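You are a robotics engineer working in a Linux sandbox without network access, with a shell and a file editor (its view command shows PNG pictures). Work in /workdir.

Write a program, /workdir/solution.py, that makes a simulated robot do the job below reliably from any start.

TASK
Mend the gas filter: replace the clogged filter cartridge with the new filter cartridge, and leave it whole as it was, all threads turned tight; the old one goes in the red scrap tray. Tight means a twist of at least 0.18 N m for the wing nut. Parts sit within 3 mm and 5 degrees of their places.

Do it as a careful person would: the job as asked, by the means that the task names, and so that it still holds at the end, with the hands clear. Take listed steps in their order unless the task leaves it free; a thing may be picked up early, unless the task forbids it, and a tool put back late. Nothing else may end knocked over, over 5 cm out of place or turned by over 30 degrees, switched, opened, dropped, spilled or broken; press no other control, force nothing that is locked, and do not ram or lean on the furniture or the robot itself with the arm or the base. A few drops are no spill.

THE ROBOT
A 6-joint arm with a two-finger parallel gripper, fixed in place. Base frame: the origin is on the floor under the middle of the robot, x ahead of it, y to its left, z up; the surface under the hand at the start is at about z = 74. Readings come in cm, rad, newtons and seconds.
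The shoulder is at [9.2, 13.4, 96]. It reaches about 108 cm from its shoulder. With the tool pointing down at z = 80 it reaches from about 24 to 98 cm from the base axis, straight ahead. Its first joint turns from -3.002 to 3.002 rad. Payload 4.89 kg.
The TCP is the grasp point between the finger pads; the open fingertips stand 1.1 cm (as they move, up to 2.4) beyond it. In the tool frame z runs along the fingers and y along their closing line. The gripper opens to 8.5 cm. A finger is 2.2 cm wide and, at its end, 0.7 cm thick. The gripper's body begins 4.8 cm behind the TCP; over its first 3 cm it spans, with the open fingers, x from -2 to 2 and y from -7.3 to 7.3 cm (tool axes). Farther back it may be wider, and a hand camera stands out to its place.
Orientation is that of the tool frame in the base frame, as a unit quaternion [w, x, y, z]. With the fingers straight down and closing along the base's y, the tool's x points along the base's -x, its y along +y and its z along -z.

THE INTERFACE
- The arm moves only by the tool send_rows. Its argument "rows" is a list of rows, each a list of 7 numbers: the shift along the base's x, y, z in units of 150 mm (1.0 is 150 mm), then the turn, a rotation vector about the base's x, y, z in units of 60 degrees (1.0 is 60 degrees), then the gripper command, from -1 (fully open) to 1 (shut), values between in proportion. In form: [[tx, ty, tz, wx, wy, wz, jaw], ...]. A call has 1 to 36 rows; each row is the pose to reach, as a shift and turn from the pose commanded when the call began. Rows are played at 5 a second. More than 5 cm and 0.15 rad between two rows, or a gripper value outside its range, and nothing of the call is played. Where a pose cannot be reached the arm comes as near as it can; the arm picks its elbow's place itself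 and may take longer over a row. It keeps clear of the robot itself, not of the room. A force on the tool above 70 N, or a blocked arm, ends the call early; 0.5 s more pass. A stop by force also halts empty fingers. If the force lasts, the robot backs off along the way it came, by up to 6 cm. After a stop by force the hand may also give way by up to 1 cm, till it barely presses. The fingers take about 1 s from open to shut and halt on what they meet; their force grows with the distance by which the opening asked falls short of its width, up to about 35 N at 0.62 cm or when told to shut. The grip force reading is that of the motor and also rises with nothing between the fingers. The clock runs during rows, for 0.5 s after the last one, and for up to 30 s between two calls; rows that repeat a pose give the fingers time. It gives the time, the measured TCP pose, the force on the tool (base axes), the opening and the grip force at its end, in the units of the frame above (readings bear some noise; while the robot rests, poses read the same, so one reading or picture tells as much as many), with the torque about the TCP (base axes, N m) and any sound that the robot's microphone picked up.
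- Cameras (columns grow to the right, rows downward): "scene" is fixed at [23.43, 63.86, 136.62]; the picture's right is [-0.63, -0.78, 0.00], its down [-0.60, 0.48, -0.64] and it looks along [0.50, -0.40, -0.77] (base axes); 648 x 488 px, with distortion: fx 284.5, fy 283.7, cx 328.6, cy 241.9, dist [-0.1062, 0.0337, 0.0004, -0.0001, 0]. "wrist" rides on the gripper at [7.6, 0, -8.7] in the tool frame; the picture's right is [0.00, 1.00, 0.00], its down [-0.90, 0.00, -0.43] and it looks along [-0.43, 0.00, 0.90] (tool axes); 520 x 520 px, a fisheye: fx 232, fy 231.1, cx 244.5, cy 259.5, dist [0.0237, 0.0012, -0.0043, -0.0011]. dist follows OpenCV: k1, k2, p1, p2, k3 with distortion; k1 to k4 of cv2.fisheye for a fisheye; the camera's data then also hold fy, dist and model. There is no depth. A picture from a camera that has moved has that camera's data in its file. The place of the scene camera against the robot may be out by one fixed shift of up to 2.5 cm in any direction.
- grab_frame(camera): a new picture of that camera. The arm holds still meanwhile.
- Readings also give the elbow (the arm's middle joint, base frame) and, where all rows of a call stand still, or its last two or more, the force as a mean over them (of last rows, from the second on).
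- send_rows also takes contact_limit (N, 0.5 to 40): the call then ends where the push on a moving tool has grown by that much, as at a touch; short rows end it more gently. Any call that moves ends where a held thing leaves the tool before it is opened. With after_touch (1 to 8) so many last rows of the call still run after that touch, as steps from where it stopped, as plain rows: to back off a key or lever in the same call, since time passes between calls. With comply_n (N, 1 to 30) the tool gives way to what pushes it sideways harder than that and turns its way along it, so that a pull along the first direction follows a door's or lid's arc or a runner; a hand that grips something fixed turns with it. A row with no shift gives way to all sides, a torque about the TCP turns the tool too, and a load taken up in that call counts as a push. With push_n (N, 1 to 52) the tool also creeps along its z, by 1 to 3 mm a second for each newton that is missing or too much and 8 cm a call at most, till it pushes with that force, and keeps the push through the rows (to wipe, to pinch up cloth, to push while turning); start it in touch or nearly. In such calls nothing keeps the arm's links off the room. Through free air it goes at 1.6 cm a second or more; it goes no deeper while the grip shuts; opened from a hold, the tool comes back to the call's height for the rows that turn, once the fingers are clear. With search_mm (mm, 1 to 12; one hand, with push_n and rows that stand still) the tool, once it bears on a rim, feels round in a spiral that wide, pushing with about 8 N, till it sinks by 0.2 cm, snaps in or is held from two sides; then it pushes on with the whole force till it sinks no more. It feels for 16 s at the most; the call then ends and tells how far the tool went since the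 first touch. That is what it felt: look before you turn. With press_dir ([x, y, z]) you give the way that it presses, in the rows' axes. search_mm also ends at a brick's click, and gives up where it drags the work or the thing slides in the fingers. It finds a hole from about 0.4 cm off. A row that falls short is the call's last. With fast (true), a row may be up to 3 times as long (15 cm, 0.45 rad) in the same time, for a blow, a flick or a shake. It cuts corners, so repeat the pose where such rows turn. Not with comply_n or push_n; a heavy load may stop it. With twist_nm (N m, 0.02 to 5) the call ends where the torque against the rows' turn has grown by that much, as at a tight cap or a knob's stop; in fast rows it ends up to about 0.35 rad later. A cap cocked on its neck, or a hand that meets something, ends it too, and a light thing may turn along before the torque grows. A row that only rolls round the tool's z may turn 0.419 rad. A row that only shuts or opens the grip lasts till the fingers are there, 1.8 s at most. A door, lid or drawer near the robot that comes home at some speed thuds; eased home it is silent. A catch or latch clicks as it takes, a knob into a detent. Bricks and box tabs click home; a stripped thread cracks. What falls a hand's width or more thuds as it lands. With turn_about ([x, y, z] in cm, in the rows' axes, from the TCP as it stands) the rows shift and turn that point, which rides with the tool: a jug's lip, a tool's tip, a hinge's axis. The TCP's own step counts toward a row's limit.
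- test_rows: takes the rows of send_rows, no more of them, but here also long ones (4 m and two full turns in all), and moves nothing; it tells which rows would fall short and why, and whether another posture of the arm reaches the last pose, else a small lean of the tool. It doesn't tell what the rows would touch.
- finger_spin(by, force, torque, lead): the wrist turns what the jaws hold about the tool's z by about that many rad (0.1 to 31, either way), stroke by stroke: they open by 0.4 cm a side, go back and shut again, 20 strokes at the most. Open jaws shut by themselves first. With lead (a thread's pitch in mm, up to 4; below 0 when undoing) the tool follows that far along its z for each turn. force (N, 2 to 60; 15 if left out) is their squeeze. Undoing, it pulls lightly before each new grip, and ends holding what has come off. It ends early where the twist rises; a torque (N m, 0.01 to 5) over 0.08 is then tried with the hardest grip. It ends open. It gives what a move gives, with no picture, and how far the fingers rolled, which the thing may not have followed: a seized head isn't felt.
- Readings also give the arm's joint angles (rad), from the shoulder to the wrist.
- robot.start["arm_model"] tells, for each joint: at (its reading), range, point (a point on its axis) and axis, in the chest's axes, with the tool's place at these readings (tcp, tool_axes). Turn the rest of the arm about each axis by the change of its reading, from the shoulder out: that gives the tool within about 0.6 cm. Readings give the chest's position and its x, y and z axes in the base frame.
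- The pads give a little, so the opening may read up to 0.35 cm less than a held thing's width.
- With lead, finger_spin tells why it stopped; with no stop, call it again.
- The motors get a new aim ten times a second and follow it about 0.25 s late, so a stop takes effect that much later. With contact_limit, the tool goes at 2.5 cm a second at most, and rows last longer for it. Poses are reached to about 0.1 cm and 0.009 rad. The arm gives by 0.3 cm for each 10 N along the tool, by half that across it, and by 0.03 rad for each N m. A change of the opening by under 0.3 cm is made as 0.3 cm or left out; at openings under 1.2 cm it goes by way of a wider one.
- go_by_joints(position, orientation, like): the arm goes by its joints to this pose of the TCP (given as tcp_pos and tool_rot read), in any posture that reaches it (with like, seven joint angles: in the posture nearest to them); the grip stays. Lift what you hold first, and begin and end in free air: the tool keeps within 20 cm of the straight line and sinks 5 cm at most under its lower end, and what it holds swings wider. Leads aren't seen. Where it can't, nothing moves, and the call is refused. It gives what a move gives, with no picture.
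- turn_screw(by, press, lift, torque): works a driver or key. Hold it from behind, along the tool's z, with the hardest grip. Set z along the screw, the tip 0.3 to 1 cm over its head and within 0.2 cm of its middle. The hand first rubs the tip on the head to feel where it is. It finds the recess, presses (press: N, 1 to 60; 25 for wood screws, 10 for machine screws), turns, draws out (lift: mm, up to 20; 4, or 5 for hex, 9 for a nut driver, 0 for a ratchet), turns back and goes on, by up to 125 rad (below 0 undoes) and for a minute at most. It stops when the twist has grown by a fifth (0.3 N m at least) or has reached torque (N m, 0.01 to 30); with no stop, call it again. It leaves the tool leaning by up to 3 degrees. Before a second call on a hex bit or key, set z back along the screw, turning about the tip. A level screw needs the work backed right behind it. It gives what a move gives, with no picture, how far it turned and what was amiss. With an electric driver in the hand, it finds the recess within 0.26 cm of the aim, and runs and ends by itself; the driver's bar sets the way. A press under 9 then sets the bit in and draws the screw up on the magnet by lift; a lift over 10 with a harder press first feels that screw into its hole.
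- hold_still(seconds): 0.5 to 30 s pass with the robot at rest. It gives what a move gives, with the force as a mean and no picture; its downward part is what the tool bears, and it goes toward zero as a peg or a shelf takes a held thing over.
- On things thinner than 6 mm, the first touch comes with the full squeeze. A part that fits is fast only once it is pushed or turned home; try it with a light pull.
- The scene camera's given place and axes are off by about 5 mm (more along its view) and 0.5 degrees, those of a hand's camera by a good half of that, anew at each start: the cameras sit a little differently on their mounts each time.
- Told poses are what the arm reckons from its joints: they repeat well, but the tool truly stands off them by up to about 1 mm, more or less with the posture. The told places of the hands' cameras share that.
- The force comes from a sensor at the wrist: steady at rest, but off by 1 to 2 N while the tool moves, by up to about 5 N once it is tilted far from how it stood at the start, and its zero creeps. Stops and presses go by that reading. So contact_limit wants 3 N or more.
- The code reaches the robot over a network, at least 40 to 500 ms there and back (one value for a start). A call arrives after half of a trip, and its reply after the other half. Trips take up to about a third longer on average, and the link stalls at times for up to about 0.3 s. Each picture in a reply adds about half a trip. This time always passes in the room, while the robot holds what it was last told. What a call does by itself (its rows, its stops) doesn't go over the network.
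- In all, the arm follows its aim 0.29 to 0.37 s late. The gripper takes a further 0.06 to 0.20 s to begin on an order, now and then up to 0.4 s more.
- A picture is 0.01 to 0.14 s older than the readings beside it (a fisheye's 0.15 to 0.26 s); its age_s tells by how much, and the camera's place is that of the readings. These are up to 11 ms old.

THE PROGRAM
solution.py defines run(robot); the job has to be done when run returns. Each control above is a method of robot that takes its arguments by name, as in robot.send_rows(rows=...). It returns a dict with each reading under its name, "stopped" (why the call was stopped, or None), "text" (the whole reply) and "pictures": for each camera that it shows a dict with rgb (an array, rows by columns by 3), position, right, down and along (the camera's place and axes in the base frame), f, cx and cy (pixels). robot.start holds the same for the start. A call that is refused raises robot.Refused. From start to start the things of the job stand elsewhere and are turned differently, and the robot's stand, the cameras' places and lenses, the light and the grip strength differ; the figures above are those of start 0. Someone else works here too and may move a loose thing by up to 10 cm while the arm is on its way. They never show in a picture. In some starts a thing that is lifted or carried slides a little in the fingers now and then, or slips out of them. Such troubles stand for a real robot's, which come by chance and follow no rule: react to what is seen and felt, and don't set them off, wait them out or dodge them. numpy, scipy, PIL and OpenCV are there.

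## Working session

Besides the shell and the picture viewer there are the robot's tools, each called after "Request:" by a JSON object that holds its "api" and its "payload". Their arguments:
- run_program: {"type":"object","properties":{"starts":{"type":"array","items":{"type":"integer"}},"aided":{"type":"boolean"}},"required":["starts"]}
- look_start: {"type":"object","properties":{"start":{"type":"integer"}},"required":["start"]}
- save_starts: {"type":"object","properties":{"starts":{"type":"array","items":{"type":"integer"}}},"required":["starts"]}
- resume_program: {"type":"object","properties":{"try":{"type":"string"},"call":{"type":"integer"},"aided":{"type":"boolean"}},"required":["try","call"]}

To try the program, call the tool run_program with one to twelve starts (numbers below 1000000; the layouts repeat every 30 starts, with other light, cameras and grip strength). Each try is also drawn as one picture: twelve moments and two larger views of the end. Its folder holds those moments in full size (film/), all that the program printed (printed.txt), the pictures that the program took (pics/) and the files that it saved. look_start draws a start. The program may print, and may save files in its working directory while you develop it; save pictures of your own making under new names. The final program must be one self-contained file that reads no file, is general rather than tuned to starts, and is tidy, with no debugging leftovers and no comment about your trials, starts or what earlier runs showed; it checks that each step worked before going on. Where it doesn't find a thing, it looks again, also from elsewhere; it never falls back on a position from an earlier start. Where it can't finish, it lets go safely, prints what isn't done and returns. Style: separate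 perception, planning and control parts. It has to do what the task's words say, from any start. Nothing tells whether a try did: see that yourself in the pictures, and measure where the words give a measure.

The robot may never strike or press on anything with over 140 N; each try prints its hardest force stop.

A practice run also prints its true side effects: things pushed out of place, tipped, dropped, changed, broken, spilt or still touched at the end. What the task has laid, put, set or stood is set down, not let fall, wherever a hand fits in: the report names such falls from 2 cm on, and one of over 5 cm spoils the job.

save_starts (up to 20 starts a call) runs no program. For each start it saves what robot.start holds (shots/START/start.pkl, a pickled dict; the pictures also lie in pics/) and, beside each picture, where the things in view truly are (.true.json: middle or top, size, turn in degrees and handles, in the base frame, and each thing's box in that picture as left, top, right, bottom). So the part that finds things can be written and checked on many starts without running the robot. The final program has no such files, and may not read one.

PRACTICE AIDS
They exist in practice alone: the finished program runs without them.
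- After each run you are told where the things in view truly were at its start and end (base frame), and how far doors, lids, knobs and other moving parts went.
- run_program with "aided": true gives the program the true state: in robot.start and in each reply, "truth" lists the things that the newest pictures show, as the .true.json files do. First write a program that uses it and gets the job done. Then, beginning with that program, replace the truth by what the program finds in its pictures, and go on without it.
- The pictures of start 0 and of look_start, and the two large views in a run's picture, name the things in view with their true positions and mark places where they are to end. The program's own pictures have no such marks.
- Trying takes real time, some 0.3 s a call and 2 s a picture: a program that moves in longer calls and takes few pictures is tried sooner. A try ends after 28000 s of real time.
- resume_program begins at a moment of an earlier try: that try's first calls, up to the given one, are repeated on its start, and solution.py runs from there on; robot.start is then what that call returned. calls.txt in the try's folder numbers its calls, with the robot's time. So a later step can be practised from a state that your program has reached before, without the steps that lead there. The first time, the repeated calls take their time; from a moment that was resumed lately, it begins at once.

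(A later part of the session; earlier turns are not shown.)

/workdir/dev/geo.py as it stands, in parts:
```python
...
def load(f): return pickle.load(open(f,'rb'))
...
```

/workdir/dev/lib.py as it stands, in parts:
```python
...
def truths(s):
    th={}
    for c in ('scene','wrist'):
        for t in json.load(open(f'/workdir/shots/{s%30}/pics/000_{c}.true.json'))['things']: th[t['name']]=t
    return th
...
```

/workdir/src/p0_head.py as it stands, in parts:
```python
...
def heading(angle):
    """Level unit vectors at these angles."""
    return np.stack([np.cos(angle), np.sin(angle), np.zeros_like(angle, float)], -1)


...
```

```bash
cd /workdir; cat src/p1_perc.py
```

```text
# ======================================================================================
# Perception
# ======================================================================================

def step_up(x, width):
    return 0.5 + 0.5 * np.tanh(x / width)


def sample(image, pixels):
    """Bilinear samples of an image; zero outside it."""
    flat = pixels.reshape(-1, 2).astype(np.float32)
    count = len(flat)
    padded = np.pad(flat, ((0, -count % 256), (0, 0))).reshape(-1, 256, 2)
    values = cv2.remap(image, padded, None, cv2.INTER_LINEAR)
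    return values.reshape((-1,) + image.shape[2:])[:count].reshape(pixels.shape[:-1] + image.shape[2:])


def classify_colours(rgb):
    """Soft colour classes of each pixel, judged against the blue of the bench."""
    logs = np.log(cv2.GaussianBlur(rgb, (0, 0), 0.8) + 0.06 * np.median(rgb) + 1.0)
    warmth = logs[..., 0] - logs[..., 2]
    redness = logs[..., 0] - logs[..., 1]
    blue = warmth < min(-0.15, np.percentile(warmth, 3) + 0.35)
    blue |= warmth <= np.percentile(warmth, 1)
    warmth -= np.median(warmth[blue])
    redness -= np.median(redness[blue])
    bench = step_up(0.27 - warmth, 0.08)
    red = step_up(redness - 0.75 - 0.12 * np.maximum(warmth, 1.0), 0.1)
    brass = step_up(warmth - 0.95, 0.15) * (1 - red)
    grey = np.maximum(1 - bench - red - brass, 0)
    return np.dstack([bench, grey, brass, red]).astype(np.float32)


class View:
    """One picture and the geometry of its camera."""

    def __init__(self, picture, tool=None, opening=None):
        """tool is (position, axes) for the camera that rides on the gripper."""
        self.picture, self.tool, self.opening = picture, tool, opening
        self.told_axes = np.array([picture["right"], picture["down"], picture["along"]]).T
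        self.correct(np.zeros(6))
        rgb = picture["rgb"].astype(np.float32)
        self.colours = classify_colours(rgb)
        level = np.median(rgb[rgb.max(2) > 8])
        self.shades = np.sqrt(cv2.GaussianBlur(rgb, (0, 0), 0.8) / level)

    def correct(self, mount_error):
        """Apply a shift and turn of the camera on its mount, given in its own axes."""
        self.eye = self.picture["position"] + self.told_axes @ mount_error[:3]
        self.axes = self.told_axes @ Rotation.from_rotvec(mount_error[3:]).as_matrix()

    def project(self, points):
        pic = self.picture
        x, y, z = np.moveaxis((points - self.eye) @ self.axes, -1, 0)
        k = np.pad(np.asarray(pic.get("dist", ()), float), (0, 5))
        if pic.get("model") == "fisheye":
            r = np.maximum(np.hypot(x, y), 1e-9)
            t = np.arctan2(r, z)
            scale = t * np.polyval([k[3], k[2], k[1], k[0], 1.0], t * t) / r
            u, v = x * scale, y * scale
        else:
            x, y = x / np.maximum(z, 1e-3), y / np.maximum(z, 1e-3)
            r2 = x * x + y * y
            scale = np.polyval([k[4], k[1], k[0], 1.0], np.minimum(r2, 4.0))
            u = x * scale + 2 * k[2] * x * y + k[3] * (r2 + 2 * x * x)
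            v = y * scale + 2 * k[3] * x * y + k[2] * (r2 + 2 * y * y)
        return np.stack([pic["cx"] + pic["f"] * u, pic["cy"] + pic.get("fy", pic["f"]) * v], -1)

    def sees(self, points):
        """Which points lie in the picture and are not behind the gripper."""
        pixels = self.project(points)
        size = np.array(self.colours.shape[1::-1])
        seen = ((pixels > 2) & (pixels < size - 3)).all(-1)
        seen &= unit(points - self.eye) @ self.axes[:, 2] > 0.5
        if self.tool is None:
            return seen
        position, axes = self.tool
        eye, ray = (self.eye - position) @ axes, (points - self.eye) @ axes
        for x in (1.2, 0.0, -1.2):
            share = (x - eye[0]) / np.minimum(ray[..., 0], -1e-6)
            y, z = np.abs(eye[1] + share * ray[..., 1]), eye[2] + share * ray[..., 2]
            finger = (z < fingertip_reach(self.opening) + 0.3) & (y > self.opening / 2 - 0.1)
            seen &= ~((share < 1) & (finger | (z < -3.0)))
        return seen

    def colours_at(self, points):
        """Colour classes at these points; all zero where they are not seen."""
        return sample(self.colours, self.project(points)) * self.sees(points)[..., None]


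# ---- Coarse search by colour ---------------------------------------------------------

def grid_round(middle, reach, step):
    """A square grid of points at the height of middle, indexed [x, y]."""
    ticks = np.arange(-reach, reach + step / 2, step)
    x, y = np.meshgrid(ticks, ticks, indexing="ij")
    return np.stack([x, y, np.zeros_like(x)], -1) + middle


def agreement(views, pattern, classes, places=1):
    """For each place, how well the points pattern(view) show these colour classes."""
    shown, seen, total = np.zeros(places), np.zeros(places), np.zeros(places)
    for view in views:
        points, counted = pattern(view)
        colours = view.colours_at(points) * counted[..., None]
        shown += colours[..., list(classes)].sum((1, 2))
        seen += colours.sum((1, 2))
        total = np.maximum(total, counted.sum(1))
    return (shown + 0.25) / (np.maximum(seen, 0.7 * total) + 0.5)


def facing(feet, axis, eye):
    """Unit vectors across the axis, towards the eye and sideways, and the eye's distance."""
    towards = eye - feet
    towards = towards - (towards @ axis)[..., None] * axis
    near = unit(towards + [1e-4, 2e-4, 3e-4])
    return near, np.cross(axis, near), np.linalg.norm(towards, axis=-1)


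def rim_pattern(feet, axis, rims, outside=None):
    """A pattern of points on rims (radius, height, first angle, last angle, count).

    Angles count from the side of the eye. With outside, a part, the points count only
    where that part does not cover them.
    """
    radius, height, angle = np.concatenate(
        [np.stack([np.full(n, r), np.full(n, h), np.linspace(a, b, n)]) for r, h, a, b, n in rims], 1)

    def pattern(view):
        near, side, _ = facing(feet, axis, view.eye)
        points = (feet[:, None] + height[:, None] * axis
                  + (radius * np.cos(angle))[:, None] * near[:, None]
                  + (radius * np.sin(angle))[:, None] * side[:, None])
        counted = np.ones(points.shape[:2], bool)
        if outside is not None:
            rays = unit(points - view.eye)
            climb = rays @ axis
            climb = np.where(np.abs(climb) < 1e-3, 1e-3, climb)
            for level in np.linspace(0, outside.height, 5):
                crossing = points + rays * ((level - height) / climb)[..., None]
                off_axis = np.linalg.norm(crossing - feet[:, None] - level * axis, axis=-1)
                counted &= off_axis > outside.radius + 0.25
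        return points, counted
    return pattern


def wing_pattern(feet, angles):
    """A pattern of points on the upper edges of the wings of upright nuts."""
    spans = np.array([-2.0, -1.7, -1.4, -1.1, 1.1, 1.4, 1.7, 2.0])
    heights = np.minimum(np.abs(spans) + 0.2, WING_HEIGHT - 0.1)
    points = feet[:, None] + spans[:, None] * heading(angles)[:, None] + heights[:, None] * UP
    return lambda view: (points, np.ones(points.shape[:2], bool))


def standing_score(views, part, feet, ground=BENCH):
    """How much the pictures look like the part standing upright at each of the feet."""
    r, h, bore, count = part.radius, part.height, part.bore, len(feet)
    whole = (-3.0, 3.0)
    face = [(bore + share * (r - bore), h, *whole, 12) for share in (0.35, 0.7)]
    around = [(r + 0.55, level, *whole, 16) for level in (0, h / 2, h)]
    score = agreement(views, rim_pattern(feet, UP, face), part.top, count)
    score *= agreement(views, rim_pattern(feet, UP, around, part), (ground,), count)
    if part.flank:
        flank = [(0.8 * r, share * h, -0.9, 0.9, 5) for share in (0.15, 0.35, 0.55)]
        slant = np.mean([level_distance(view.eye, feet) > 3 * r for view in views], 0)
        solid = part.top + part.flank
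        score *= (slant * agreement(views, rim_pattern(feet, UP, flank), part.flank, count) ** 0.5
                  + (1 - slant) * agreement(views, rim_pattern(feet, UP, flank), set(solid), count))
    return score


def filter_score(views, feet):
    """How much the pictures look like the closed filter standing at each of the feet."""
    whole, top, count = (-3.0, 3.0), BOWL.seat + BOWL.height, len(feet)
    brass = [(2.1, top, *whole, 14), (2.2, 8.0, -1.2, 1.2, 6), (2.2, 6.0, -1.2, 1.2, 6)]
    beside = [(4.2, top, 1.6, 4.7, 10), (9.0, 0.0, -2.4, 2.4, 14)]
    return (agreement(views, rim_pattern(feet, UP, brass), (BRASS,), count)
            * agreement(views, rim_pattern(feet, UP, [(0.6, top + 1, *whole, 8)]), (GREY,), count) ** 0.3
            * agreement(views, rim_pattern(feet, UP, [(3.8, 0.5, *whole, 14)]), (GREY, BRASS), count)
            * agreement(views, rim_pattern(feet, UP, beside), (BENCH,), count) ** 0.5)


def best_place(views, score, middle, reach, step, probe_height, allowed=None):
    """The best scoring place near middle, among those where something stands; and its score."""
    feet = grid_round(middle, reach, step).reshape(-1, 3)
    colours = np.array([view.colours_at(feet + probe_height * UP) for view in views])
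    likely = colours[..., BENCH].sum(0) < 0.6 * colours.sum((0, 2))
    if allowed is not None:
        likely &= allowed(feet)
    feet = feet[likely]
    if not len(feet):
        return middle, 0.0
    scores = np.concatenate([score(views, chunk) for chunk in np.array_split(feet, len(feet) // 2000 + 1)])
    return feet[scores.argmax()], float(scores.max())


def colour_map(views, middle, reach, step):
    """A grid, and on it the colour classes that each view shows there."""
    grid = grid_round(middle, reach, step)
    return grid, np.array([view.colours_at(grid) for view in views])


def match_shape(grid, layers, angles):
    """Best place and turn of a flat shape: layers are (map, mask(along, across)) pairs."""
    step = grid[1, 0, 0] - grid[0, 0, 0]
    offsets = grid_round(np.zeros(3), step * np.ceil(27 / step), step)
    best = (0.0, grid[0, 0], 0.0)
    for angle in angles:
        along, across = offsets @ heading(angle), offsets @ heading(angle + np.pi / 2)
        score = 1.0
        for layer, mask in layers:
            kernel = mask(along, across).astype(np.float32)
            score = score * cv2.filter2D(layer.astype(np.float32), -1, kernel / kernel.sum(),
                                         borderType=cv2.BORDER_CONSTANT)
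        peak = np.unravel_index(score.argmax(), score.shape)
        if score[peak] > best[0]:
            best = (float(score[peak]), grid[peak], angle)
    return best


def find_tray(view, middle, reach, step):
    """The tray's (middle, turn), or None."""
    grid, (colours,) = colour_map([view], middle + 0.7 * TRAY_SIZE[2] * UP, reach, step)

    def beyond(along, across):
        return np.maximum(np.abs(along) - TRAY_SIZE[0] / 2, np.abs(across) - TRAY_SIZE[1] / 2)

    score, place, angle = match_shape(
        grid, [(colours[..., RED], lambda a, b: beyond(a, b) < 0),
               (1 - colours[..., RED], lambda a, b: (beyond(a, b) > 0) & (beyond(a, b) < 2)),
               (0.5 + 0.5 * colours[..., BENCH], lambda a, b: (beyond(a, b) > 2) & (beyond(a, b) < 5))],
        np.radians(np.arange(0, 180, 6)))
    return (point(place, middle[2]), angle) if score > 0.25 else None


def find_leaflet(views, middle):
    """The middle of the leaflet's front foot and the direction behind it, or None."""
    grid, colours = colour_map(views, middle, 65, 1.0)
    bench = colours[..., BENCH].max(0)
    covered = (1 - bench) * (colours.sum(3).max(0) > 0.5)
    half = LEAFLET_SIZE[0] / 2
    score, place, angle = match_shape(
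        grid, [(covered, lambda t, s: (t > 0) & (t < 4) & (np.abs(s) < half)),
               (bench, lambda t, s: (t < 0) & (t > -3) & (np.abs(s) < half)),
               (1 - covered, lambda t, s: (np.abs(t - 1) < 2) & (np.abs(s - half - 2.5) < 2)),
               (1 - covered, lambda t, s: (np.abs(t - 1) < 2) & (np.abs(s + half + 2.5) < 2))],
        np.radians(np.arange(0, 360, 3)))
    return (place, angle) if score > 0.4 else None


def bare_bench(views, middle):
    """A grid round middle, and how far bare bench is seen to extend round each point of it."""
    step = 0.5
    grid, colours = colour_map(views, middle, 35, step)
    bare = (colours[..., BENCH].max(0) > 0.5).astype(np.uint8)
    bare = np.pad(cv2.medianBlur(bare, 3), 1)
    return grid, step * cv2.distanceTransform(bare, cv2.DIST_L2, 5)[1:-1, 1:-1]


def wing_angle(views, foot, ground):
    """The line of the wings of a nut that stands at foot, and how plainly they show."""
    angles = np.radians(np.arange(0, 180, 2.0))
    feet = np.tile(foot, (len(angles), 1))
    others = [c for c in (BENCH, GREY, BRASS) if c != ground] if ground == BENCH else [GREY]
    score = agreement(views, wing_pattern(feet, angles), others, len(angles))
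    score = sum(np.roll(score, k) for k in range(-3, 4)) / 7
    return float(angles[score.argmax()]), float(score.max() - np.median(score))


# ---- Fine fit to edges ---------------------------------------------------------------

def outline(part, place, eye):
    """Points on the edges of the part, the edges' directions there, and which face the eye."""
    near, side, distance = facing(place.foot, place.axis, eye)
    points, tangents, visible = [], [], []
    for radius, height, half in part.arcs:
        count = int(np.clip(12 * radius, 9, 26))
        angle = np.linspace(-1.45, 1.45, count) + (np.pi if half == "far" else 0)
        cos, sin = np.cos(angle)[:, None], np.sin(angle)[:, None]
        points.append(place.foot + height * place.axis + radius * (cos * near + sin * side))
        tangents.append(cos * side - sin * near)
        visible.append((height > part.height / 2) | (cos[:, 0] * distance > 1.3 * radius))
    return np.concatenate(points), np.concatenate(tangents), np.concatenate(visible)


def edge_normals(view, points, tangents):
    pixels = view.project(points)
    along = unit(view.project(points + 0.02 * tangents) - pixels)
    return pixels, along[..., ::-1] * [1.0, -1.0]


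def edge_strength(view, pixels, normals):
    """How sharply the colour changes across these pixels: 0 to 1."""
    along = normals[..., ::-1] * [1.0, -1.0]
    change = sum(sample(view.shades, pixels + k * along + normals)
                 - sample(view.shades, pixels + k * along - normals) for k in (-1.2, 0.0, 1.2))
    size = np.linalg.norm(change, axis=-1) / 3
    return size / (size + 0.08)


def edge_score(view, part, place, shifts):
    """How well the part's outline lies on edges of the picture, for each shift of it."""
    points, tangents, visible = outline(part, place, view.eye)
    points = points[visible] + shifts[:, None]
    seen = view.sees(points)
    strength = edge_strength(view, *edge_normals(view, points, tangents[visible]))
    return (strength * seen).sum(1) / np.maximum(seen.sum(1), 0.6 * visible.sum())


def nearest_edges(view, part, place, reach):
    """For each outline point: the edge found within reach pixels, its normal and its weight."""
    points, tangents, visible = outline(part, place, view.eye)
    pixels, normals = edge_normals(view, points, tangents)
    offsets = np.arange(-reach, reach + 0.01, 0.25)
    strength = edge_strength(view, pixels[:, None] + offsets[:, None] * normals[:, None], normals[:, None])
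    peaks = np.pad((strength[:, 1:-1] >= strength[:, :-2]) & (strength[:, 1:-1] > strength[:, 2:]),
                   ((0, 0), (1, 1)))
    merit = strength * peaks * np.exp(-0.5 * (offsets / reach) ** 2)
    weights = merit.max(1) * visible * view.sees(points)
    return pixels + offsets[merit.argmax(1)][:, None] * normals, normals, weights


def fit_edges(views, part, place_of, spreads, reaches=(3.0, 2.0, 2.0)):
    """Values, each about its spread or less, that lay the outline at place_of(values) on edges.

    Also gives the share of the outline that then lies on edges.
    """
    values = np.zeros(len(spreads))
    for reach in reaches:
        place = place_of(values)
        edges = [nearest_edges(view, part, place, reach) for view in views]

        def misses(trial):
            place = place_of(trial)
            return np.concatenate([((view.project(outline(part, place, view.eye)[0]) - found) * normals).sum(1)
                                   for view, (found, normals, _) in zip(views, edges)])

        weights = np.concatenate([edge[2] for edge in edges])

        def residuals(trial):
            miss = misses(trial)
            return np.concatenate([2.0 * weights * miss / (1 + (miss / 0.6) ** 2) ** 0.35, trial / spreads])

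        values = least_squares(residuals, values, x_scale=spreads, max_nfev=15).x
    on_edge = (np.abs(misses(values)) < 0.8) & (weights > 0.2)
    return values, float(on_edge.sum() / max((weights > 0).sum(), 0.4 * len(weights)))


def refine_standing(views, part, foot, reach):
    """The exact foot of a part that stands within reach of foot, and the quality of the fit."""
    shifts = grid_round(np.zeros(3), reach, reach / 10).reshape(-1, 3)
    scores = sum(edge_score(view, part, Placement(foot, UP), shifts) for view in views)
    foot = foot + shifts[scores.argmax()]
    shift, quality = fit_edges(views, part, lambda v: Placement(foot + point(v, 0), UP), np.full(2, 0.5))
    return foot + point(shift, 0), quality


def calibrate(views, bowl_feet):
    """The wrist camera's mount error and the bowl's foot, from views all round the bowl.

    bowl_feet holds the foot as each view sees it with no correction.
    """
    top = BOWL.height * UP
    middle = np.mean(bowl_feet, 0)
    spreads = np.array([0.3, 0.3, 0.3, 0.006, 0.006, 0.006, 1.0, 1.0])
    for view in views:
        view.correct(np.zeros(6))
    seen_at = np.array([view.project(foot + top) for view, foot in zip(views, bowl_feet)])

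    def place_of(values):
        for view in views:
            view.correct(values[:6])
        return Placement(middle + point(values[6:], 0), UP)

    def residuals(values):
        centre = place_of(values).foot + top
        return np.concatenate([(np.array([view.project(centre) for view in views]) - seen_at).ravel(),
                               values / spreads])

    rough = least_squares(residuals, np.zeros(8), x_scale=spreads).x
    lid = replace(BOWL, arcs=BOWL.arcs[:2])
    fine, quality = fit_edges(views, lid, lambda values: place_of(rough + values), spreads)
    return (rough + fine)[:6], place_of(rough + fine).foot, quality
```

```bash
cd /workdir; cat dev/lib.py; echo ------; cat dev/t1.py; echo ------; cat dev/base.py; echo -----; cat dev/view.py
```

```text
import pickle,glob,json,time,sys,os
for _f in sorted(glob.glob('/workdir/src/p*.py')): exec(compile(open(_f).read(),_f,'exec'))
def load(f): return pickle.load(open(f,'rb'))
def qR(q): return Rotation.from_quat([q[1],q[2],q[3],q[0]]).as_matrix()
def oldview(f):
    d=load(f); l=d['last']; return View(d['pic'],(np.array(l['tcp_pos']),qR(l['tool_rot'])),l['width'])
def truths(s):
    th={}
    for c in ('scene','wrist'):
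        for t in json.load(open(f'/workdir/shots/{s%30}/pics/000_{c}.true.json'))['things']: th[t['name']]=t
    return th
def showcol(v):
    return np.clip(v.colours@np.array([[200,80,0],[160,160,160],[0,220,255],[0,0,255]]),0,255).astype(np.uint8)
------
from lib import *
for s in range(30):
    d=load(f'/workdir/shots/{s}/start.pkl'); th=truths(s); out=[]
    for cam in ('scene','wrist'):
        v=View(d['pictures'][cam]) if cam=='scene' else View(d['pictures'][cam],(np.array(d['tcp_pos']),qR(d['tool_rot'])),d['width'])
        t=time.time(); r=find_tray(v,np.array([40.,0,74]),90,1.0)
        out.append('none' if r is None else '%.1f'%level_distance(r[0],th['scrap']['top']))
    print(s,*out,end=' | ')
print(time.time()-t)
for R in sorted(glob.glob('/workdir/runs/011_*')):
    s=int(R.split('start')[1]); th=truths(s); c=point(th['filter bowl']['centre'],74); n=point(th['new filter cartridge']['centre'],74)
    fs=sorted(glob.glob(R+'/shot*.pkl')); vs=[oldview(f) for f in fs]; o=f'{s:3d}'
    t=time.time()
    for v in vs[:3]:
        p,sc=best_place([v],filter_score,c+[3,3,0],45,0.7,8); p2,sc2=best_place([v],filter_score,c+[3,3,0],60,0.7,8,lambda f:level_distance(f,c)>6)
        o+=f' F {level_distance(p,c):.1f} {sc:.2f}/{sc2:.2f}'
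    f=lambda v,feet:standing_score(v,NEW_CARTRIDGE,feet)
    p,sc=best_place(vs[:3],f,c,50,0.4,2.2); p2,sc2=best_place(vs[:3],f,c,60,0.4,2.2,lambda f:level_distance(f,n)>4)
    o+=f' N {level_distance(p,n):.1f} {sc:.2f}/{sc2:.2f}'
    L=find_leaflet(vs[:3],c); tl=[x for x in load(fs[0])['truth'] if 'leaflet' in x['name']]
    if L and tl: o+=' L %.1f %.0f'%(level_distance(L[0]+9.65*heading(L[1]),tl[0]['centre']),np.degrees(wrap(L[1]-np.radians(tl[0]['yaw']+90))))
    else: o+=f' L {L is not None}'
    cv=vs[3:]; lid=replace(BOWL,arcs=BOWL.arcs[:2]); feet=[refine_standing([v],lid,c+[0.3,-0.3,BOWL.seat],1.2)[0] for v in cv]
    m,foot,q=calibrate(cv,feet)
    w=wing_angle(cv,point(foot,74+NUT.seat),BRASS)
    print(o,'cal',(foot-c)[:2].round(2),m[:3].round(2),'%.2f'%q,'w %.0f %.2f'%(np.degrees(w[0]),w[1]),'t%.0f'%(time.time()-t))
------
import numpy as np, pickle
from scipy.spatial.transform import Rotation as Rot

def quat_R(q): return Rot.from_quat([q[1],q[2],q[3],q[0]]).as_matrix()
def R_quat(R):
    q=Rot.from_matrix(R).as_quat(); return [float(q[3]),float(q[0]),float(q[1]),float(q[2])]
DOWN=np.diag([-1.,1.,-1.])
def down(yaw,pitch=0.0):
    return Rot.from_euler('z',yaw).as_matrix()@Rot.from_euler('y',-pitch).as_matrix()@DOWN
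def jaw_for(w): return float(np.clip(1-2*w/8.5,-1,1))

class Arm:
    def __init__(s,robot):
        s.r=robot; s.last=robot.start; s.sync(); s.jaw=-1.0; s.n=0; s.shots=[]
    def sync(s):
        s.p=np.array(s.last['tcp_pos'],float); s.R=quat_R(s.last['tool_rot'])
    def show(s,tag,full=False):
        r=s.last
        if full: print(tag,'\n   '+r['text'].replace('\n','\n   '))
        elif tag!='move' or r['stopped']: print(tag,r['clock'],r['tcp_pos'],'F',r.get('mean force',r['force']),'T',r['ft_torque'],'w',r['width'],'g',r['gripper_force'],(r['stopped'] or '')[:60], r.get('sound',''))
    def move(s,p=None,R=None,jaw=None,step=3.0,rstep=0.12,hold=0,tag='move',full=False,**kw):
        p=s.p if p is None else np.array(p,float); R=s.R if R is None else R
        if jaw is not None: s.jaw=jaw
        while True:
            d=p-s.p; w=Rot.from_matrix(R@s.R.T).as_rotvec()
            n=max(1,int(np.ceil(max(np.linalg.norm(d)/step,np.linalg.norm(w)/rstep))))
            m=min(n,36-hold)
            rows=[[*(d*k/n/15),*(w*k/n/np.radians(60)),s.jaw] for k in range(1,m+1)]
            if m==n: rows+= [rows[-1]]*hold
            s.last=s.r.send_rows(rows=[[float(x) for x in r] for r in rows],**kw)
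            s.p=s.p+d*m/n; s.R=Rot.from_rotvec(w*m/n).as_matrix()@s.R
            s.show(tag,full)
            if s.last['stopped']: s.sync(); break
            if m==n: break
        return s.last
    def shot(s,tag,cam='wrist'):
        r=s.r.grab_frame(camera=cam)
        pic=r['pictures'][cam]
        pickle.dump({'pic':pic,'truth':r.get('truth'),'last':{k:v for k,v in s.last.items() if k!='pictures'}},open(f'shot_{s.n:02d}_{tag}.pkl','wb')); s.n+=1
        return r
def truth(r,name):
    t=r['truth']
    if isinstance(t,dict): t=t.get('things',t)
    for x in t:
        if x['name']==name: return x
def Rz(a): return Rot.from_euler('z',a).as_matrix()
def roll(a,ang,dz=0.0,jaw=None,tag='roll',hold=0,rs=0.4,pre=(),post=(),**kw):
    """ang about base +z"""
    if jaw is not None: a.jaw=jaw
    n=max(1,int(np.ceil(abs(ang)/rs)))
    rows=list(pre)+[[0,0,dz*k/n/15,0,0,ang*k/n/np.radians(60),a.jaw] for k in range(1,n+1)]
    rows+=[rows[-1]]*hold
    a.last=a.r.send_rows(rows=[[float(x) for x in r] for r in rows],**kw)
    a.p=a.p+[0,0,dz]; a.R=Rz(ang)@a.R
    a.show(tag)
    if a.last['stopped']: a.sync()
    return a.last

def tr(r,*names):
    for n in names:
        t=truth(r,n)
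        if t: print('     ',n,t['centre'],t['yaw'],t['tilt'])
-----
import sys,pickle,glob,numpy as np,cv2
# usage: view.py out cols scale x0 y0 x1 y1 files...
out=sys.argv[1]; cols=int(sys.argv[2]); sc=float(sys.argv[3]); x0,y0,x1,y1=map(int,sys.argv[4:8])
ims=[]
for f in sys.argv[8:]:
    if f.endswith('.pkl'): im=pickle.load(open(f,'rb'))['pic']['rgb'][:,:,::-1]
    else: im=cv2.imread(f)
    im=cv2.resize(im[y0:y1,x0:x1],None,fx=sc,fy=sc,interpolation=cv2.INTER_CUBIC)
    cv2.putText(im,f.split('/')[-1][-26:-4] if len(set(g.split('/')[-3 if 'pics' in g else -2] for g in sys.argv[8:]))==1 else f.split('runs/')[-1][:-4].replace('shot_','').replace('start','s'),(3,14),0,0.5,(0,255,0),1)
    ims.append(im)
while len(ims)%cols: ims.append(ims[0]*0)
cv2.imwrite(out,np.vstack([np.hstack(ims[i:i+cols]) for i in range(0,len(ims),cols)]))
```

View /workdir/start0/pics/000_scene.png

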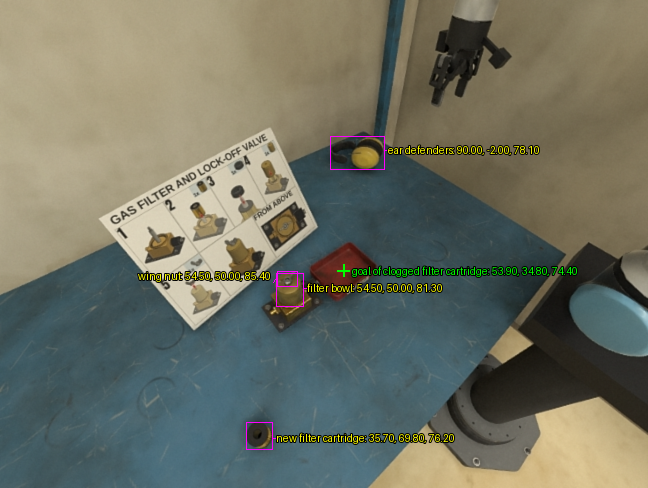

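```bash
cd /workdir; python -c "
import pickle,json
d=pickle.load(open('shots/0/start.pkl','rb'))
print(d.keys()); print(json.dumps(d['arm_model'])); print({k:v for k,v in d.items() if k not in ('pictures','arm_model','text')})
d=pickle.load(open('shots/7/start.pkl','rb'))
print(json.dumps(d['arm_model'])); print({k:v for k,v in d.items() if k not in ('pictures','arm_model','text')})
"; ls runs/010_start0 runs/008_start0 runs/011_start43; cat dev/geo.py
```

```text
dict_keys(['stopped', 'text', 'clock', 'tcp_pos', 'tool_rot', 'force', 'ft_torque', 'width', 'gripper_force', 'joint angles', 'elbow', 'chest position', 'chest axes', 'pictures', 'arm_model'])
{"at": [-0.23457, 0.03752, 0.0, 1.65876, 1.69611, 1.57062, -0.23457], "range": [[-2.96706, 2.96706], [-1.65806, 1.95477], [0.0, 0.0], [0.03491, 2.86234], [-1.15192, 4.76475], [-2.96706, 2.96706], [-3.05433, 3.05433]], "point": [[6.0, 0.0, 0.0], [9.21, 13.42, 0.0], [9.21, 13.42, 0.0], [7.71, 0.31, 42.47], [45.54, -8.73, 37.57], [48.49, 3.62, 37.57], [58.22, 1.3, 27.57]], "axis": [[0.0, 0.0, 1.0], [0.2324, 0.9726, 0.0], [0.0, 0.0, 0.0], [0.2324, 0.9726, 0.0], [-0.2324, -0.9726, 0.0], [-0.9726, 0.2324, 0.0], [0.0, 0.0001, -1.0]], "slides": [false, false, false, false, false, false, false], "tcp": [58.22, 1.3, 13.36], "tool_axes": [[-1.0, -0.0001, 0.0], [-0.0001, 1.0, 0.0001], [0.0, 0.0001, -1.0]]}
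{'stopped': None, 'clock': 0.0, 'tcp_pos': [58.2, 1.35, 109.35], 'tool_rot': [0.0, 0.0, 1.0, 0.0], 'force': [0.0, 0.0, 0.0], 'ft_torque': [0.0, 0.0, 0.0], 'width': 8.53, 'gripper_force': 0.2, 'joint angles': [-0.234, 0.037, 0.0, 1.658, 1.696, 1.571, -0.234], 'elbow': [7.7, 0.3, 138.49], 'chest position': [0.01, 0.01, 95.99], 'chest axes': [[1.0, 0.0004, 0.0], [-0.0004, 1.0, 0.0], [0.0, 0.0, 1.0]]}
{"at": [0.03543, -0.09303, 0.0, 1.77919, 1.68494, 1.5687, 0.03595], "range": [[-2.96706, 2.96706], [-1.65806, 1.95477], [0.0, 0.0], [0.03491, 2.86234], [-1.15192, 4.76475], [-2.96706, 2.96706], [-3.05433, 3.05433]], "point": [[6.0, 0.0, 0.0], [5.51, 13.79, 0.0], [5.51, 13.79, 0.0], [2.03, 0.56, 42.32], [40.95, 1.94, 37.8], [40.5, 14.63, 37.8], [50.48, 15.01, 27.79]], "axis": [[0.0, 0.0, 1.0], [-0.0355, 0.9994, 0.0], [0.0, 0.0, 0.0], [-0.0355, 0.9994, 0.0], [0.0355, -0.9994, 0.0], [-0.9994, -0.0355, 0.0013], [-0.0013, 0.0021, -1.0]], "slides": [false, false, false, false, false, false, false], "tcp": [50.46, 15.04, 13.58], "tool_axes": [[-1.0, 0.0004, 0.0013], [0.0004, 1.0, 0.0021], [-0.0013, 0.0021, -1.0]]}
{'stopped': None, 'clock': 0.0, 'tcp_pos': [50.47, 15.05, 109.58], 'tool_rot': [-0.001, 0.0, 1.0, 0.001], 'force': [0.0, 0.0, 0.0], 'ft_torque': [0.0, 0.0, 0.0], 'width': 8.53, 'gripper_force': 0.0, 'joint angles': [0.035, -0.093, 0.0, 1.778, 1.684, 1.569, 0.037], 'elbow': [2.01, 0.61, 138.29], 'chest position': [0.0, -0.0, 95.99], 'chest axes': [[1.0, 0.0, 0.0], [0.0, 1.0, 0.0], [0.0, 0.0, 1.0]]}
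runs/008_start0:
calls.txt
film
film.png
pics
printed.txt
shot_00_grip_ring.pkl
shot_01_held_ring.pkl
shot_02_down_ring.pkl
shot_03_grip_old.pkl
shot_04_held_old.pkl
shot_05_down_old.pkl
shot_06_bare.pkl
shot_07_bare.pkl
shot_08_side.pkl
shot_09_new.pkl
shot_10_grip_new.pkl
shot_11_over_new.pkl
shot_12_on_new.pkl
shot_13_grip_ring.pkl
shot_14_over_ring.pkl
shot_15_on_ring.pkl
shot_16_grip_bowl.pkl
shot_17_over_bowl.pkl
shot_18_on_bowl.pkl
shot_19_grip_nut.pkl
shot_20_nuton.pkl
solution.py

runs/010_start0:
calls.txt
film
film.png
pics
printed.txt
shot_00_over_bowl.pkl
shot_01_on_bowl.pkl
shot_02_nuton.pkl
shot_03_pull.pkl
shot_04_pull.pkl
shot_05_tight.pkl
shot_06_tight.pkl
solution.py

runs/011_start43:
calls.txt
film
film.png
pics
printed.txt
shot_00_survey.pkl
shot_01_survey.pkl
shot_02_survey.pkl
shot_03_cal.pkl
shot_04_cal.pkl
shot_05_cal.pkl
shot_06_cal.pkl
solution.py
import pickle,glob,numpy as np,cv2
from scipy.spatial.transform import Rotation as Rot
from scipy.optimize import least_squares
def load(f): return pickle.load(open(f,'rb'))
def proj(pic,P,d=np.zeros(6)):
    A=np.array([pic['right'],pic['down'],pic['along']]).T
    pos=pic['position']+A@d[:3]; A=A@Rot.from_rotvec(d[3:]).as_matrix()
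    q=(P-pos)@A; r=np.hypot(q[...,0],q[...,1]); th=np.arctan2(r,q[...,2]); k=pic['dist']
    td=th*(1+k[0]*th**2+k[1]*th**4+k[2]*th**6+k[3]*th**8)/np.maximum(r,1e-9)
    return np.stack([pic['cx']+pic['f']*td*q[...,0],pic['cy']+pic['fy']*td*q[...,1]],-1)
def ortho(pic,c,z,half,res,d):
    g=np.arange(-half,half+1e-6,res); X,Y=np.meshgrid(g,g)
    P=np.stack([c[0]+Y,c[1]+X,X*0+z],-1); uv=proj(pic,P,d).astype(np.float32)
    return cv2.remap(pic['rgb'][:,:,::-1].copy(),uv[...,0],uv[...,1],cv2.INTER_CUBIC)
if __name__=='__main__':
    fs=['004_start0/shot_07_top','004_start0/shot_08_top','004_start0/shot_09_top','007_start0/shot_02_bowltop','007_start0/shot_03_bowltop','007_start0/shot_04_bowlgrip']
    pics=[load(f'../runs/{f}.pkl')['pic'] for f in fs]
    an=np.linspace(0,2*np.pi,72,endpoint=False); C=np.stack([np.cos(an),np.sin(an),an*0],-1)
    x=np.zeros(7); c=np.array([54.5,50,84.32])
    for reach in (6,3,2):
        T=[]
        for p in pics:
            a=proj(p,c+C*(2.7+x[6]),x[:6]); b=proj(p,c+C*2.75+C*x[6],x[:6]); n=b-a; n/=np.linalg.norm(n,axis=1)[:,None]
            s=np.arange(-reach,reach+.01,.1); uv=(a[:,None]+s[None,:,None]*n[:,None]).astype(np.float32)
            im=cv2.GaussianBlur(p['rgb'].astype(np.float32),(0,0),0.7)
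            pr=cv2.remap(im,uv[...,0],uv[...,1],cv2.INTER_CUBIC); g=np.linalg.norm(pr[:,10:]-pr[:,:-10],axis=2)
            T.append((a+s[5:-5][g.argmax(1)][:,None]*n,n))
        f=lambda x:np.concatenate([((proj(p,c+C*(2.7+x[6]),x[:6])-t)*n).sum(1) for p,(t,n) in zip(pics,T)]+[x/[.3,.3,.3,.005,.005,.005,.1]])
        r=least_squares(f,x,loss='cauchy',f_scale=.4); x=r.x; print(x.round(4),np.median(abs(r.fun)))
    d=x[:6]
    items=[('004_start0/shot_09_top',(54.5,50,85.4),[(.9,85.4),(.42,85.4),(2.7,84.32),(2.2,86.5)]),
     ('004_start0/shot_08_top',(54.5,50,85.4),[(.9,85.3),(.42,85.3),(.9,84.32),(2.7,78.4)]),
     ('007_start0/shot_05_bowlup',(54.47,50.02,91),[(2.7,92.3),(.47,92.3),(2.7,86.4)]),
     ('007_start0/shot_04_bowlgrip',(54.5,50,84),[(2.7,84.32),(.4,85.15),(2.7,78.4)]),
     ('008_start0/shot_10_grip_new',(35.7,69.8,77),[(1.9,78.4),(.7,78.4),(1.9,74),(1.9,78.15)]),
     ('008_start0/shot_13_grip_ring',(42.04,39.0,75),[(1.5,75),(.7,75),(1.5,74)]),
     ('008_start0/shot_19_grip_nut',(42.02,46.0,75),[(.9,75),(.42,75),(.9,74)]),
     ('008_start0/shot_03_grip_old',(54.5,50,83),[(1.9,82.8),(.7,82.8),(.6,83.6),(.4,85.15)])]
    ims=[]
    for f,c,rims in items:
        p=load(f'../runs/{f}.pkl')['pic']; u=proj(p,np.array(c),d); h=70 if 'bowl' in f or 'top' in f else 50 if 'new' in f or 'old' in f else 40
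        S=480/(2*h); x0,y0=int(u[0])-h,int(u[1])-h
        im=cv2.resize(p['rgb'][y0:y0+2*h,x0:x0+2*h,::-1],(480,480),interpolation=cv2.INTER_CUBIC); im=(255*(im/255.)**0.7).astype(np.uint8)
        for r,z in rims:
            for q in proj(p,np.array([c[0],c[1],z])+C[::2]*r,d): cv2.circle(im,tuple(int(round(v)) for v in (q-[x0,y0]+.5)*S-.5),1,(0,0,255),-1)
        ims.append(im)
    cv2.imwrite('/tmp/a.png',np.vstack([np.hstack(ims[:4]),np.hstack(ims[4:])]))
```

```bash
cd /workdir; cat dev/e7.py; echo ----; cat dev/e8.py | head -80
```

```text
def run(robot):
    a=Arm(robot); a.R=down(0); a.jaw=jaw_for(4.9)
    c=np.array([54.5,50.0])
    a.move([a.p[0],a.p[1],91.6],step=2); a.move([c[0],c[1],91.6]); a.shot('over_bowl'); a.move([c[0],c[1],86]);
    a.move([c[0],c[1],82.8],step=0.15,contact_limit=4,tag='mount bowl')
    a.move(jaw=jaw_for(7),hold=1); a.move([c[0],c[1],90]); tr(a.shot('on_bowl'),'filter bowl','wing nut')
    a.move([42,46,90],jaw=jaw_for(4)); a.move([42,46,76.6]); a.move(jaw=jaw_for(1.16),hold=3,tag='grip')
    a.move([42,46,90]); a.move([c[0],c[1],90],down(np.pi/2)); a.move([c[0],c[1],88.4])
    a.move([c[0],c[1],86.5],step=0.1,contact_limit=3,tag='nut touch')
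    tr(a.shot('nuton'),'wing nut')
    a.p[:2]=c; a.p[2]-=0.12
    a.move(hold=3,tag='press')
    for i in range(20):
        r=roll(a,-np.pi,-0.0625,hold=0,rs=0.2,twist_nm=0.15)
        if r['stopped']:
            print(r['text']); a.move(hold=3,tag='still'); tr(a.shot('tight'),'wing nut'); break
        z=a.p.copy()
        if i<2:
            a.move(z+[0,0,0.4],hold=3,tag='pull'); tr(a.shot('pull'),'wing nut'); a.move(z)
        a.move(jaw=jaw_for(5.6))
        if i==0: a.p[2]+=0.1
        roll(a,np.pi,tag='move')
        a.move(jaw=jaw_for(1.16),hold=2,tag='grip')
    for k in range(8):
        roll(a,-0.03,hold=3)
    tr(a.shot('tight'),'wing nut')
----
def run(robot):
    a=Arm(robot)
    c=np.array(truth(robot.start,'filter bowl')['centre'])[:2]
    n=np.array(truth(robot.start,'new filter cartridge')['centre'])[:2]
    o=np.array([6.,0]); r=np.linalg.norm(c-o); u=(c-o)/r; v=np.array([-u[1],u[0]]); az=np.arctan2(u[1],u[0])
    a.move([a.p[0],a.p[1],max(a.p[2],107)])
    for k,s in enumerate((0,-0.25,0.25)):
        p=o+min(r,76)*np.array([np.cos(az+s),np.sin(az+s)])
        a.move([p[0],p[1],107],down(az+s),step=4.5); a.shot('survey')
    a.move([c[0],c[1],104],down(az),step=4.5)
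    p=c+u*5; a.move([p[0],p[1],93],step=4); a.shot('cal')
    for y,z in ((0,89),(-2.1,91),(2.1,91)):
        a.move([c[0],c[1],z],rstep=0.14); roll(a,az+y-np.arctan2(-a.R[1,0],-a.R[0,0]) if 0 else y-getattr(a,'y',0),tag='move'); a.y=y; a.shot('cal')
    roll(a,-2.1,tag='move')
    d=n-a.p[:2]
    t=robot.test_rows(rows=[[d[0]/15,d[1]/15,0,0,0,0,-1],[d[0]/15,d[1]/15,(77.8-a.p[2])/15,0,0,0,-1]])
    print({k:v for k,v in t.items() if k not in ('pictures','truth')})
```

```bash
cd /workdir/runs; python ../dev/view.py /tmp/a.png 4 1.3 110 130 390 410 008_start0/shot_{00,01,03,04,06,10,11,13,14,16,17,19}*.pkl
```

```text
(no output)
```

View /tmp/a.png

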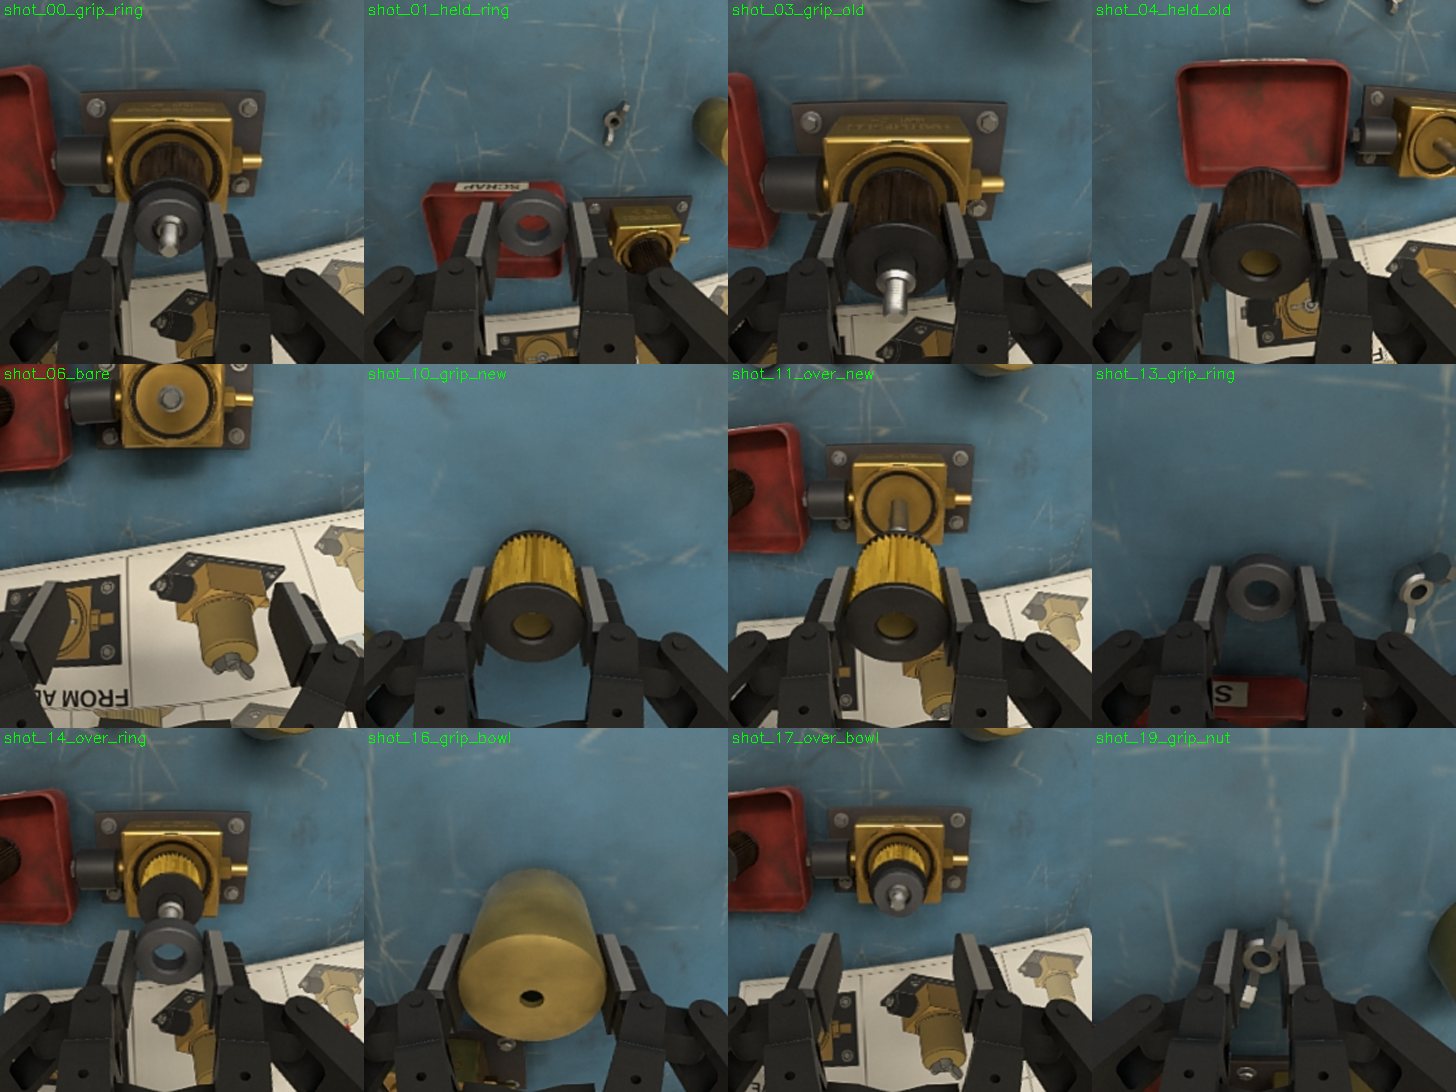

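```bash
cd /workdir; df -h . | tail -1; du -sh runs; ls runs/008_start0/pics | head -8; ls runs/008_start0/pics | wc -l; cat runs/008_start0/pics/005*.json | head -c 900; echo; head -5 runs/008_start0/calls.txt; grep -n -i "left\|slip" runs/008_start0/calls.txt runs/008_start0/printed.txt | head; sed -n '/grip_bowl\|bowl/p' runs/008_start0/printed.txt | tail -12
cat > dev/lay.py <<'E'
from lib import *
def canvas():
    im=np.full((300,220,3),255,np.uint8); return im
def px(p): return (int(round(p[0]*1.8)),int(round(150-p[1]*1.6*1.0)))
def px(p): return (int(round(p[0]*1.6)),int(round(150-p[1]*1.6)))
def rect(im,c,a,l,w,col):
    P=[np.array([c[0],c[1],0])+sx*l/2*heading(a)+sy*w/2*heading(a+np.pi/2) for sx,sy in((1,1),(1,-1),(-1,-1),(-1,1))]
    cv2.polylines(im,[np.array([px(p) for p in P])],True,col,1)
def draw(s):
    th=truths(s); im=canvas(); cv2.putText(im,str(s),(3,14),0,0.5,(0,0,0),1); cv2.circle(im,px((6,0)),4,(0,0,0),1); cv2.circle(im,px((6,0)),int(92*1.6),(200,200,200),1)
    cv2.circle(im,px(th['filter bowl']['centre']),5,(0,160,200),-1); cv2.circle(im,px(th['new filter cartridge']['centre']),3,(0,160,0),-1)
    cv2.circle(im,px(th['scrap']['top']),9,(0,0,255),1)
    if 'filter leaflet' in th: t=th['filter leaflet']; rect(im,t['centre'],np.radians(t['yaw']),42,19.3,(255,0,0))
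    if 'ear defenders' in th: cv2.circle(im,px(th['ear defenders']['centre']),14,(0,0,0),1)
    cv2.rectangle(im,(0,0),(219,299),(0,0,0),1)
    return im
if __name__=='__main__':
    ims=[draw(s) for s in range(30)]+[canvas()]*2
    cv2.imwrite('/tmp/a.png',np.vstack([np.hstack(ims[i:i+8]) for i in range(0,32,8)]))
E
cd dev; python lay.py; python -c "
from lib import *
print({k:list(v.keys()) for k,v in truths(0).items()})"
```

```text
/dev/vda        252G  1.7G   80G   3% /
269M	runs
168_wrist.json
168_wrist.png
172_wrist.json
172_wrist.png
177_wrist.json
177_wrist.png
183_wrist.json
183_wrist.png
42

1 4.2 s send_rows
2 7.8 s send_rows
3 9.8 s send_rows
4 12.4 s send_rows
5 15.4 s send_rows
[{'name': 'new filter cartridge', 'centre': [35.7, 69.8, 76.2], 'size': [3.8, 3.8, 4.4], 'yaw': 162.0, 'tilt': 0, 'foot_top_z': [74.0, 78.4]}, {'name': 'swarf catcher ring', 'centre': [42.0, 39.0, 74.5], 'size': [3.0, 3.0, 1.0], 'yaw': -90.0, 'tilt': 0, 'foot_top_z': [74.0, 75.0]}, {'name': 'filter bowl', 'centre': [42.0, 57.0, 77.0], 'size': [5.4, 5.4, 5.9], 'yaw': -90.0, 'tilt': 0, 'foot_top_z': [74.0, 79.9]}, {'name': 'wing nut', 'centre': [42.0, 46.0, 75.1], 'size': [4.4, 1.8, 2.2], 'yaw': -22.0, 'tilt': 0, 'foot_top_z': [74.0, 76.2]}, {'name': 'clogged filter cartridge', 'centre': [53.9, 34.8, 76.6], 'size': [3.8, 3.8, 4.4], 'yaw': -90.0, 'tilt': 0, 'foot_top_z': [74.4, 78.8]}, {'name': 'scrap', 'top': [53.9, 34.8, 74.4], 'size': [13.4, 10.4], 'yaw': -90.0}, {'name': 'filter leaflet', 'centre': [76.2, 52.6, 87.3], 'size': [42.0, 19.3, 26.5], 'yaw': -79.0, 'tilt': 0, 'foot_top_z': [74.0, 100.5]}, {'name': 'red scrap tray', 'centre': [53.9, 34.8, 75.5], 'size': [14.0, 11.0, 3.0], 'yaw': -90.0, 'tilt': 0, 'foot_top_z': [74.0, 77.0]}]
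grip bowl 324.1 [42.03, 56.95, 78.94] F [0.04, -0.73, 0.62] T [0.09, -0.01, 0.01] w 5.4 g 20.2  
mount bowl 336.3 [54.49, 50.04, 82.83] F [-0.6, -0.7, 0.7] T [0.1, -0.11, 0.0] w 4.93 g 0.0  
      filter bowl [41.9, 56.9, 77.0] -90.0 0
{'new filter cartridge': ['name', 'centre', 'size', 'yaw', 'tilt', 'foot_top_z', 'box'], 'filter bowl': ['name', 'centre', 'size', 'yaw', 'tilt', 'foot_top_z', 'box'], 'wing nut': ['name', 'centre', 'size', 'yaw', 'tilt', 'foot_top_z', 'box'], 'scrap': ['name', 'top', 'size', 'yaw'], 'ear defenders': ['name', 'centre', 'size', 'yaw', 'tilt', 'foot_top_z', 'handles', 'box']}cat: 'runs/008_start0/pics/005*.json': No such file or directory
```

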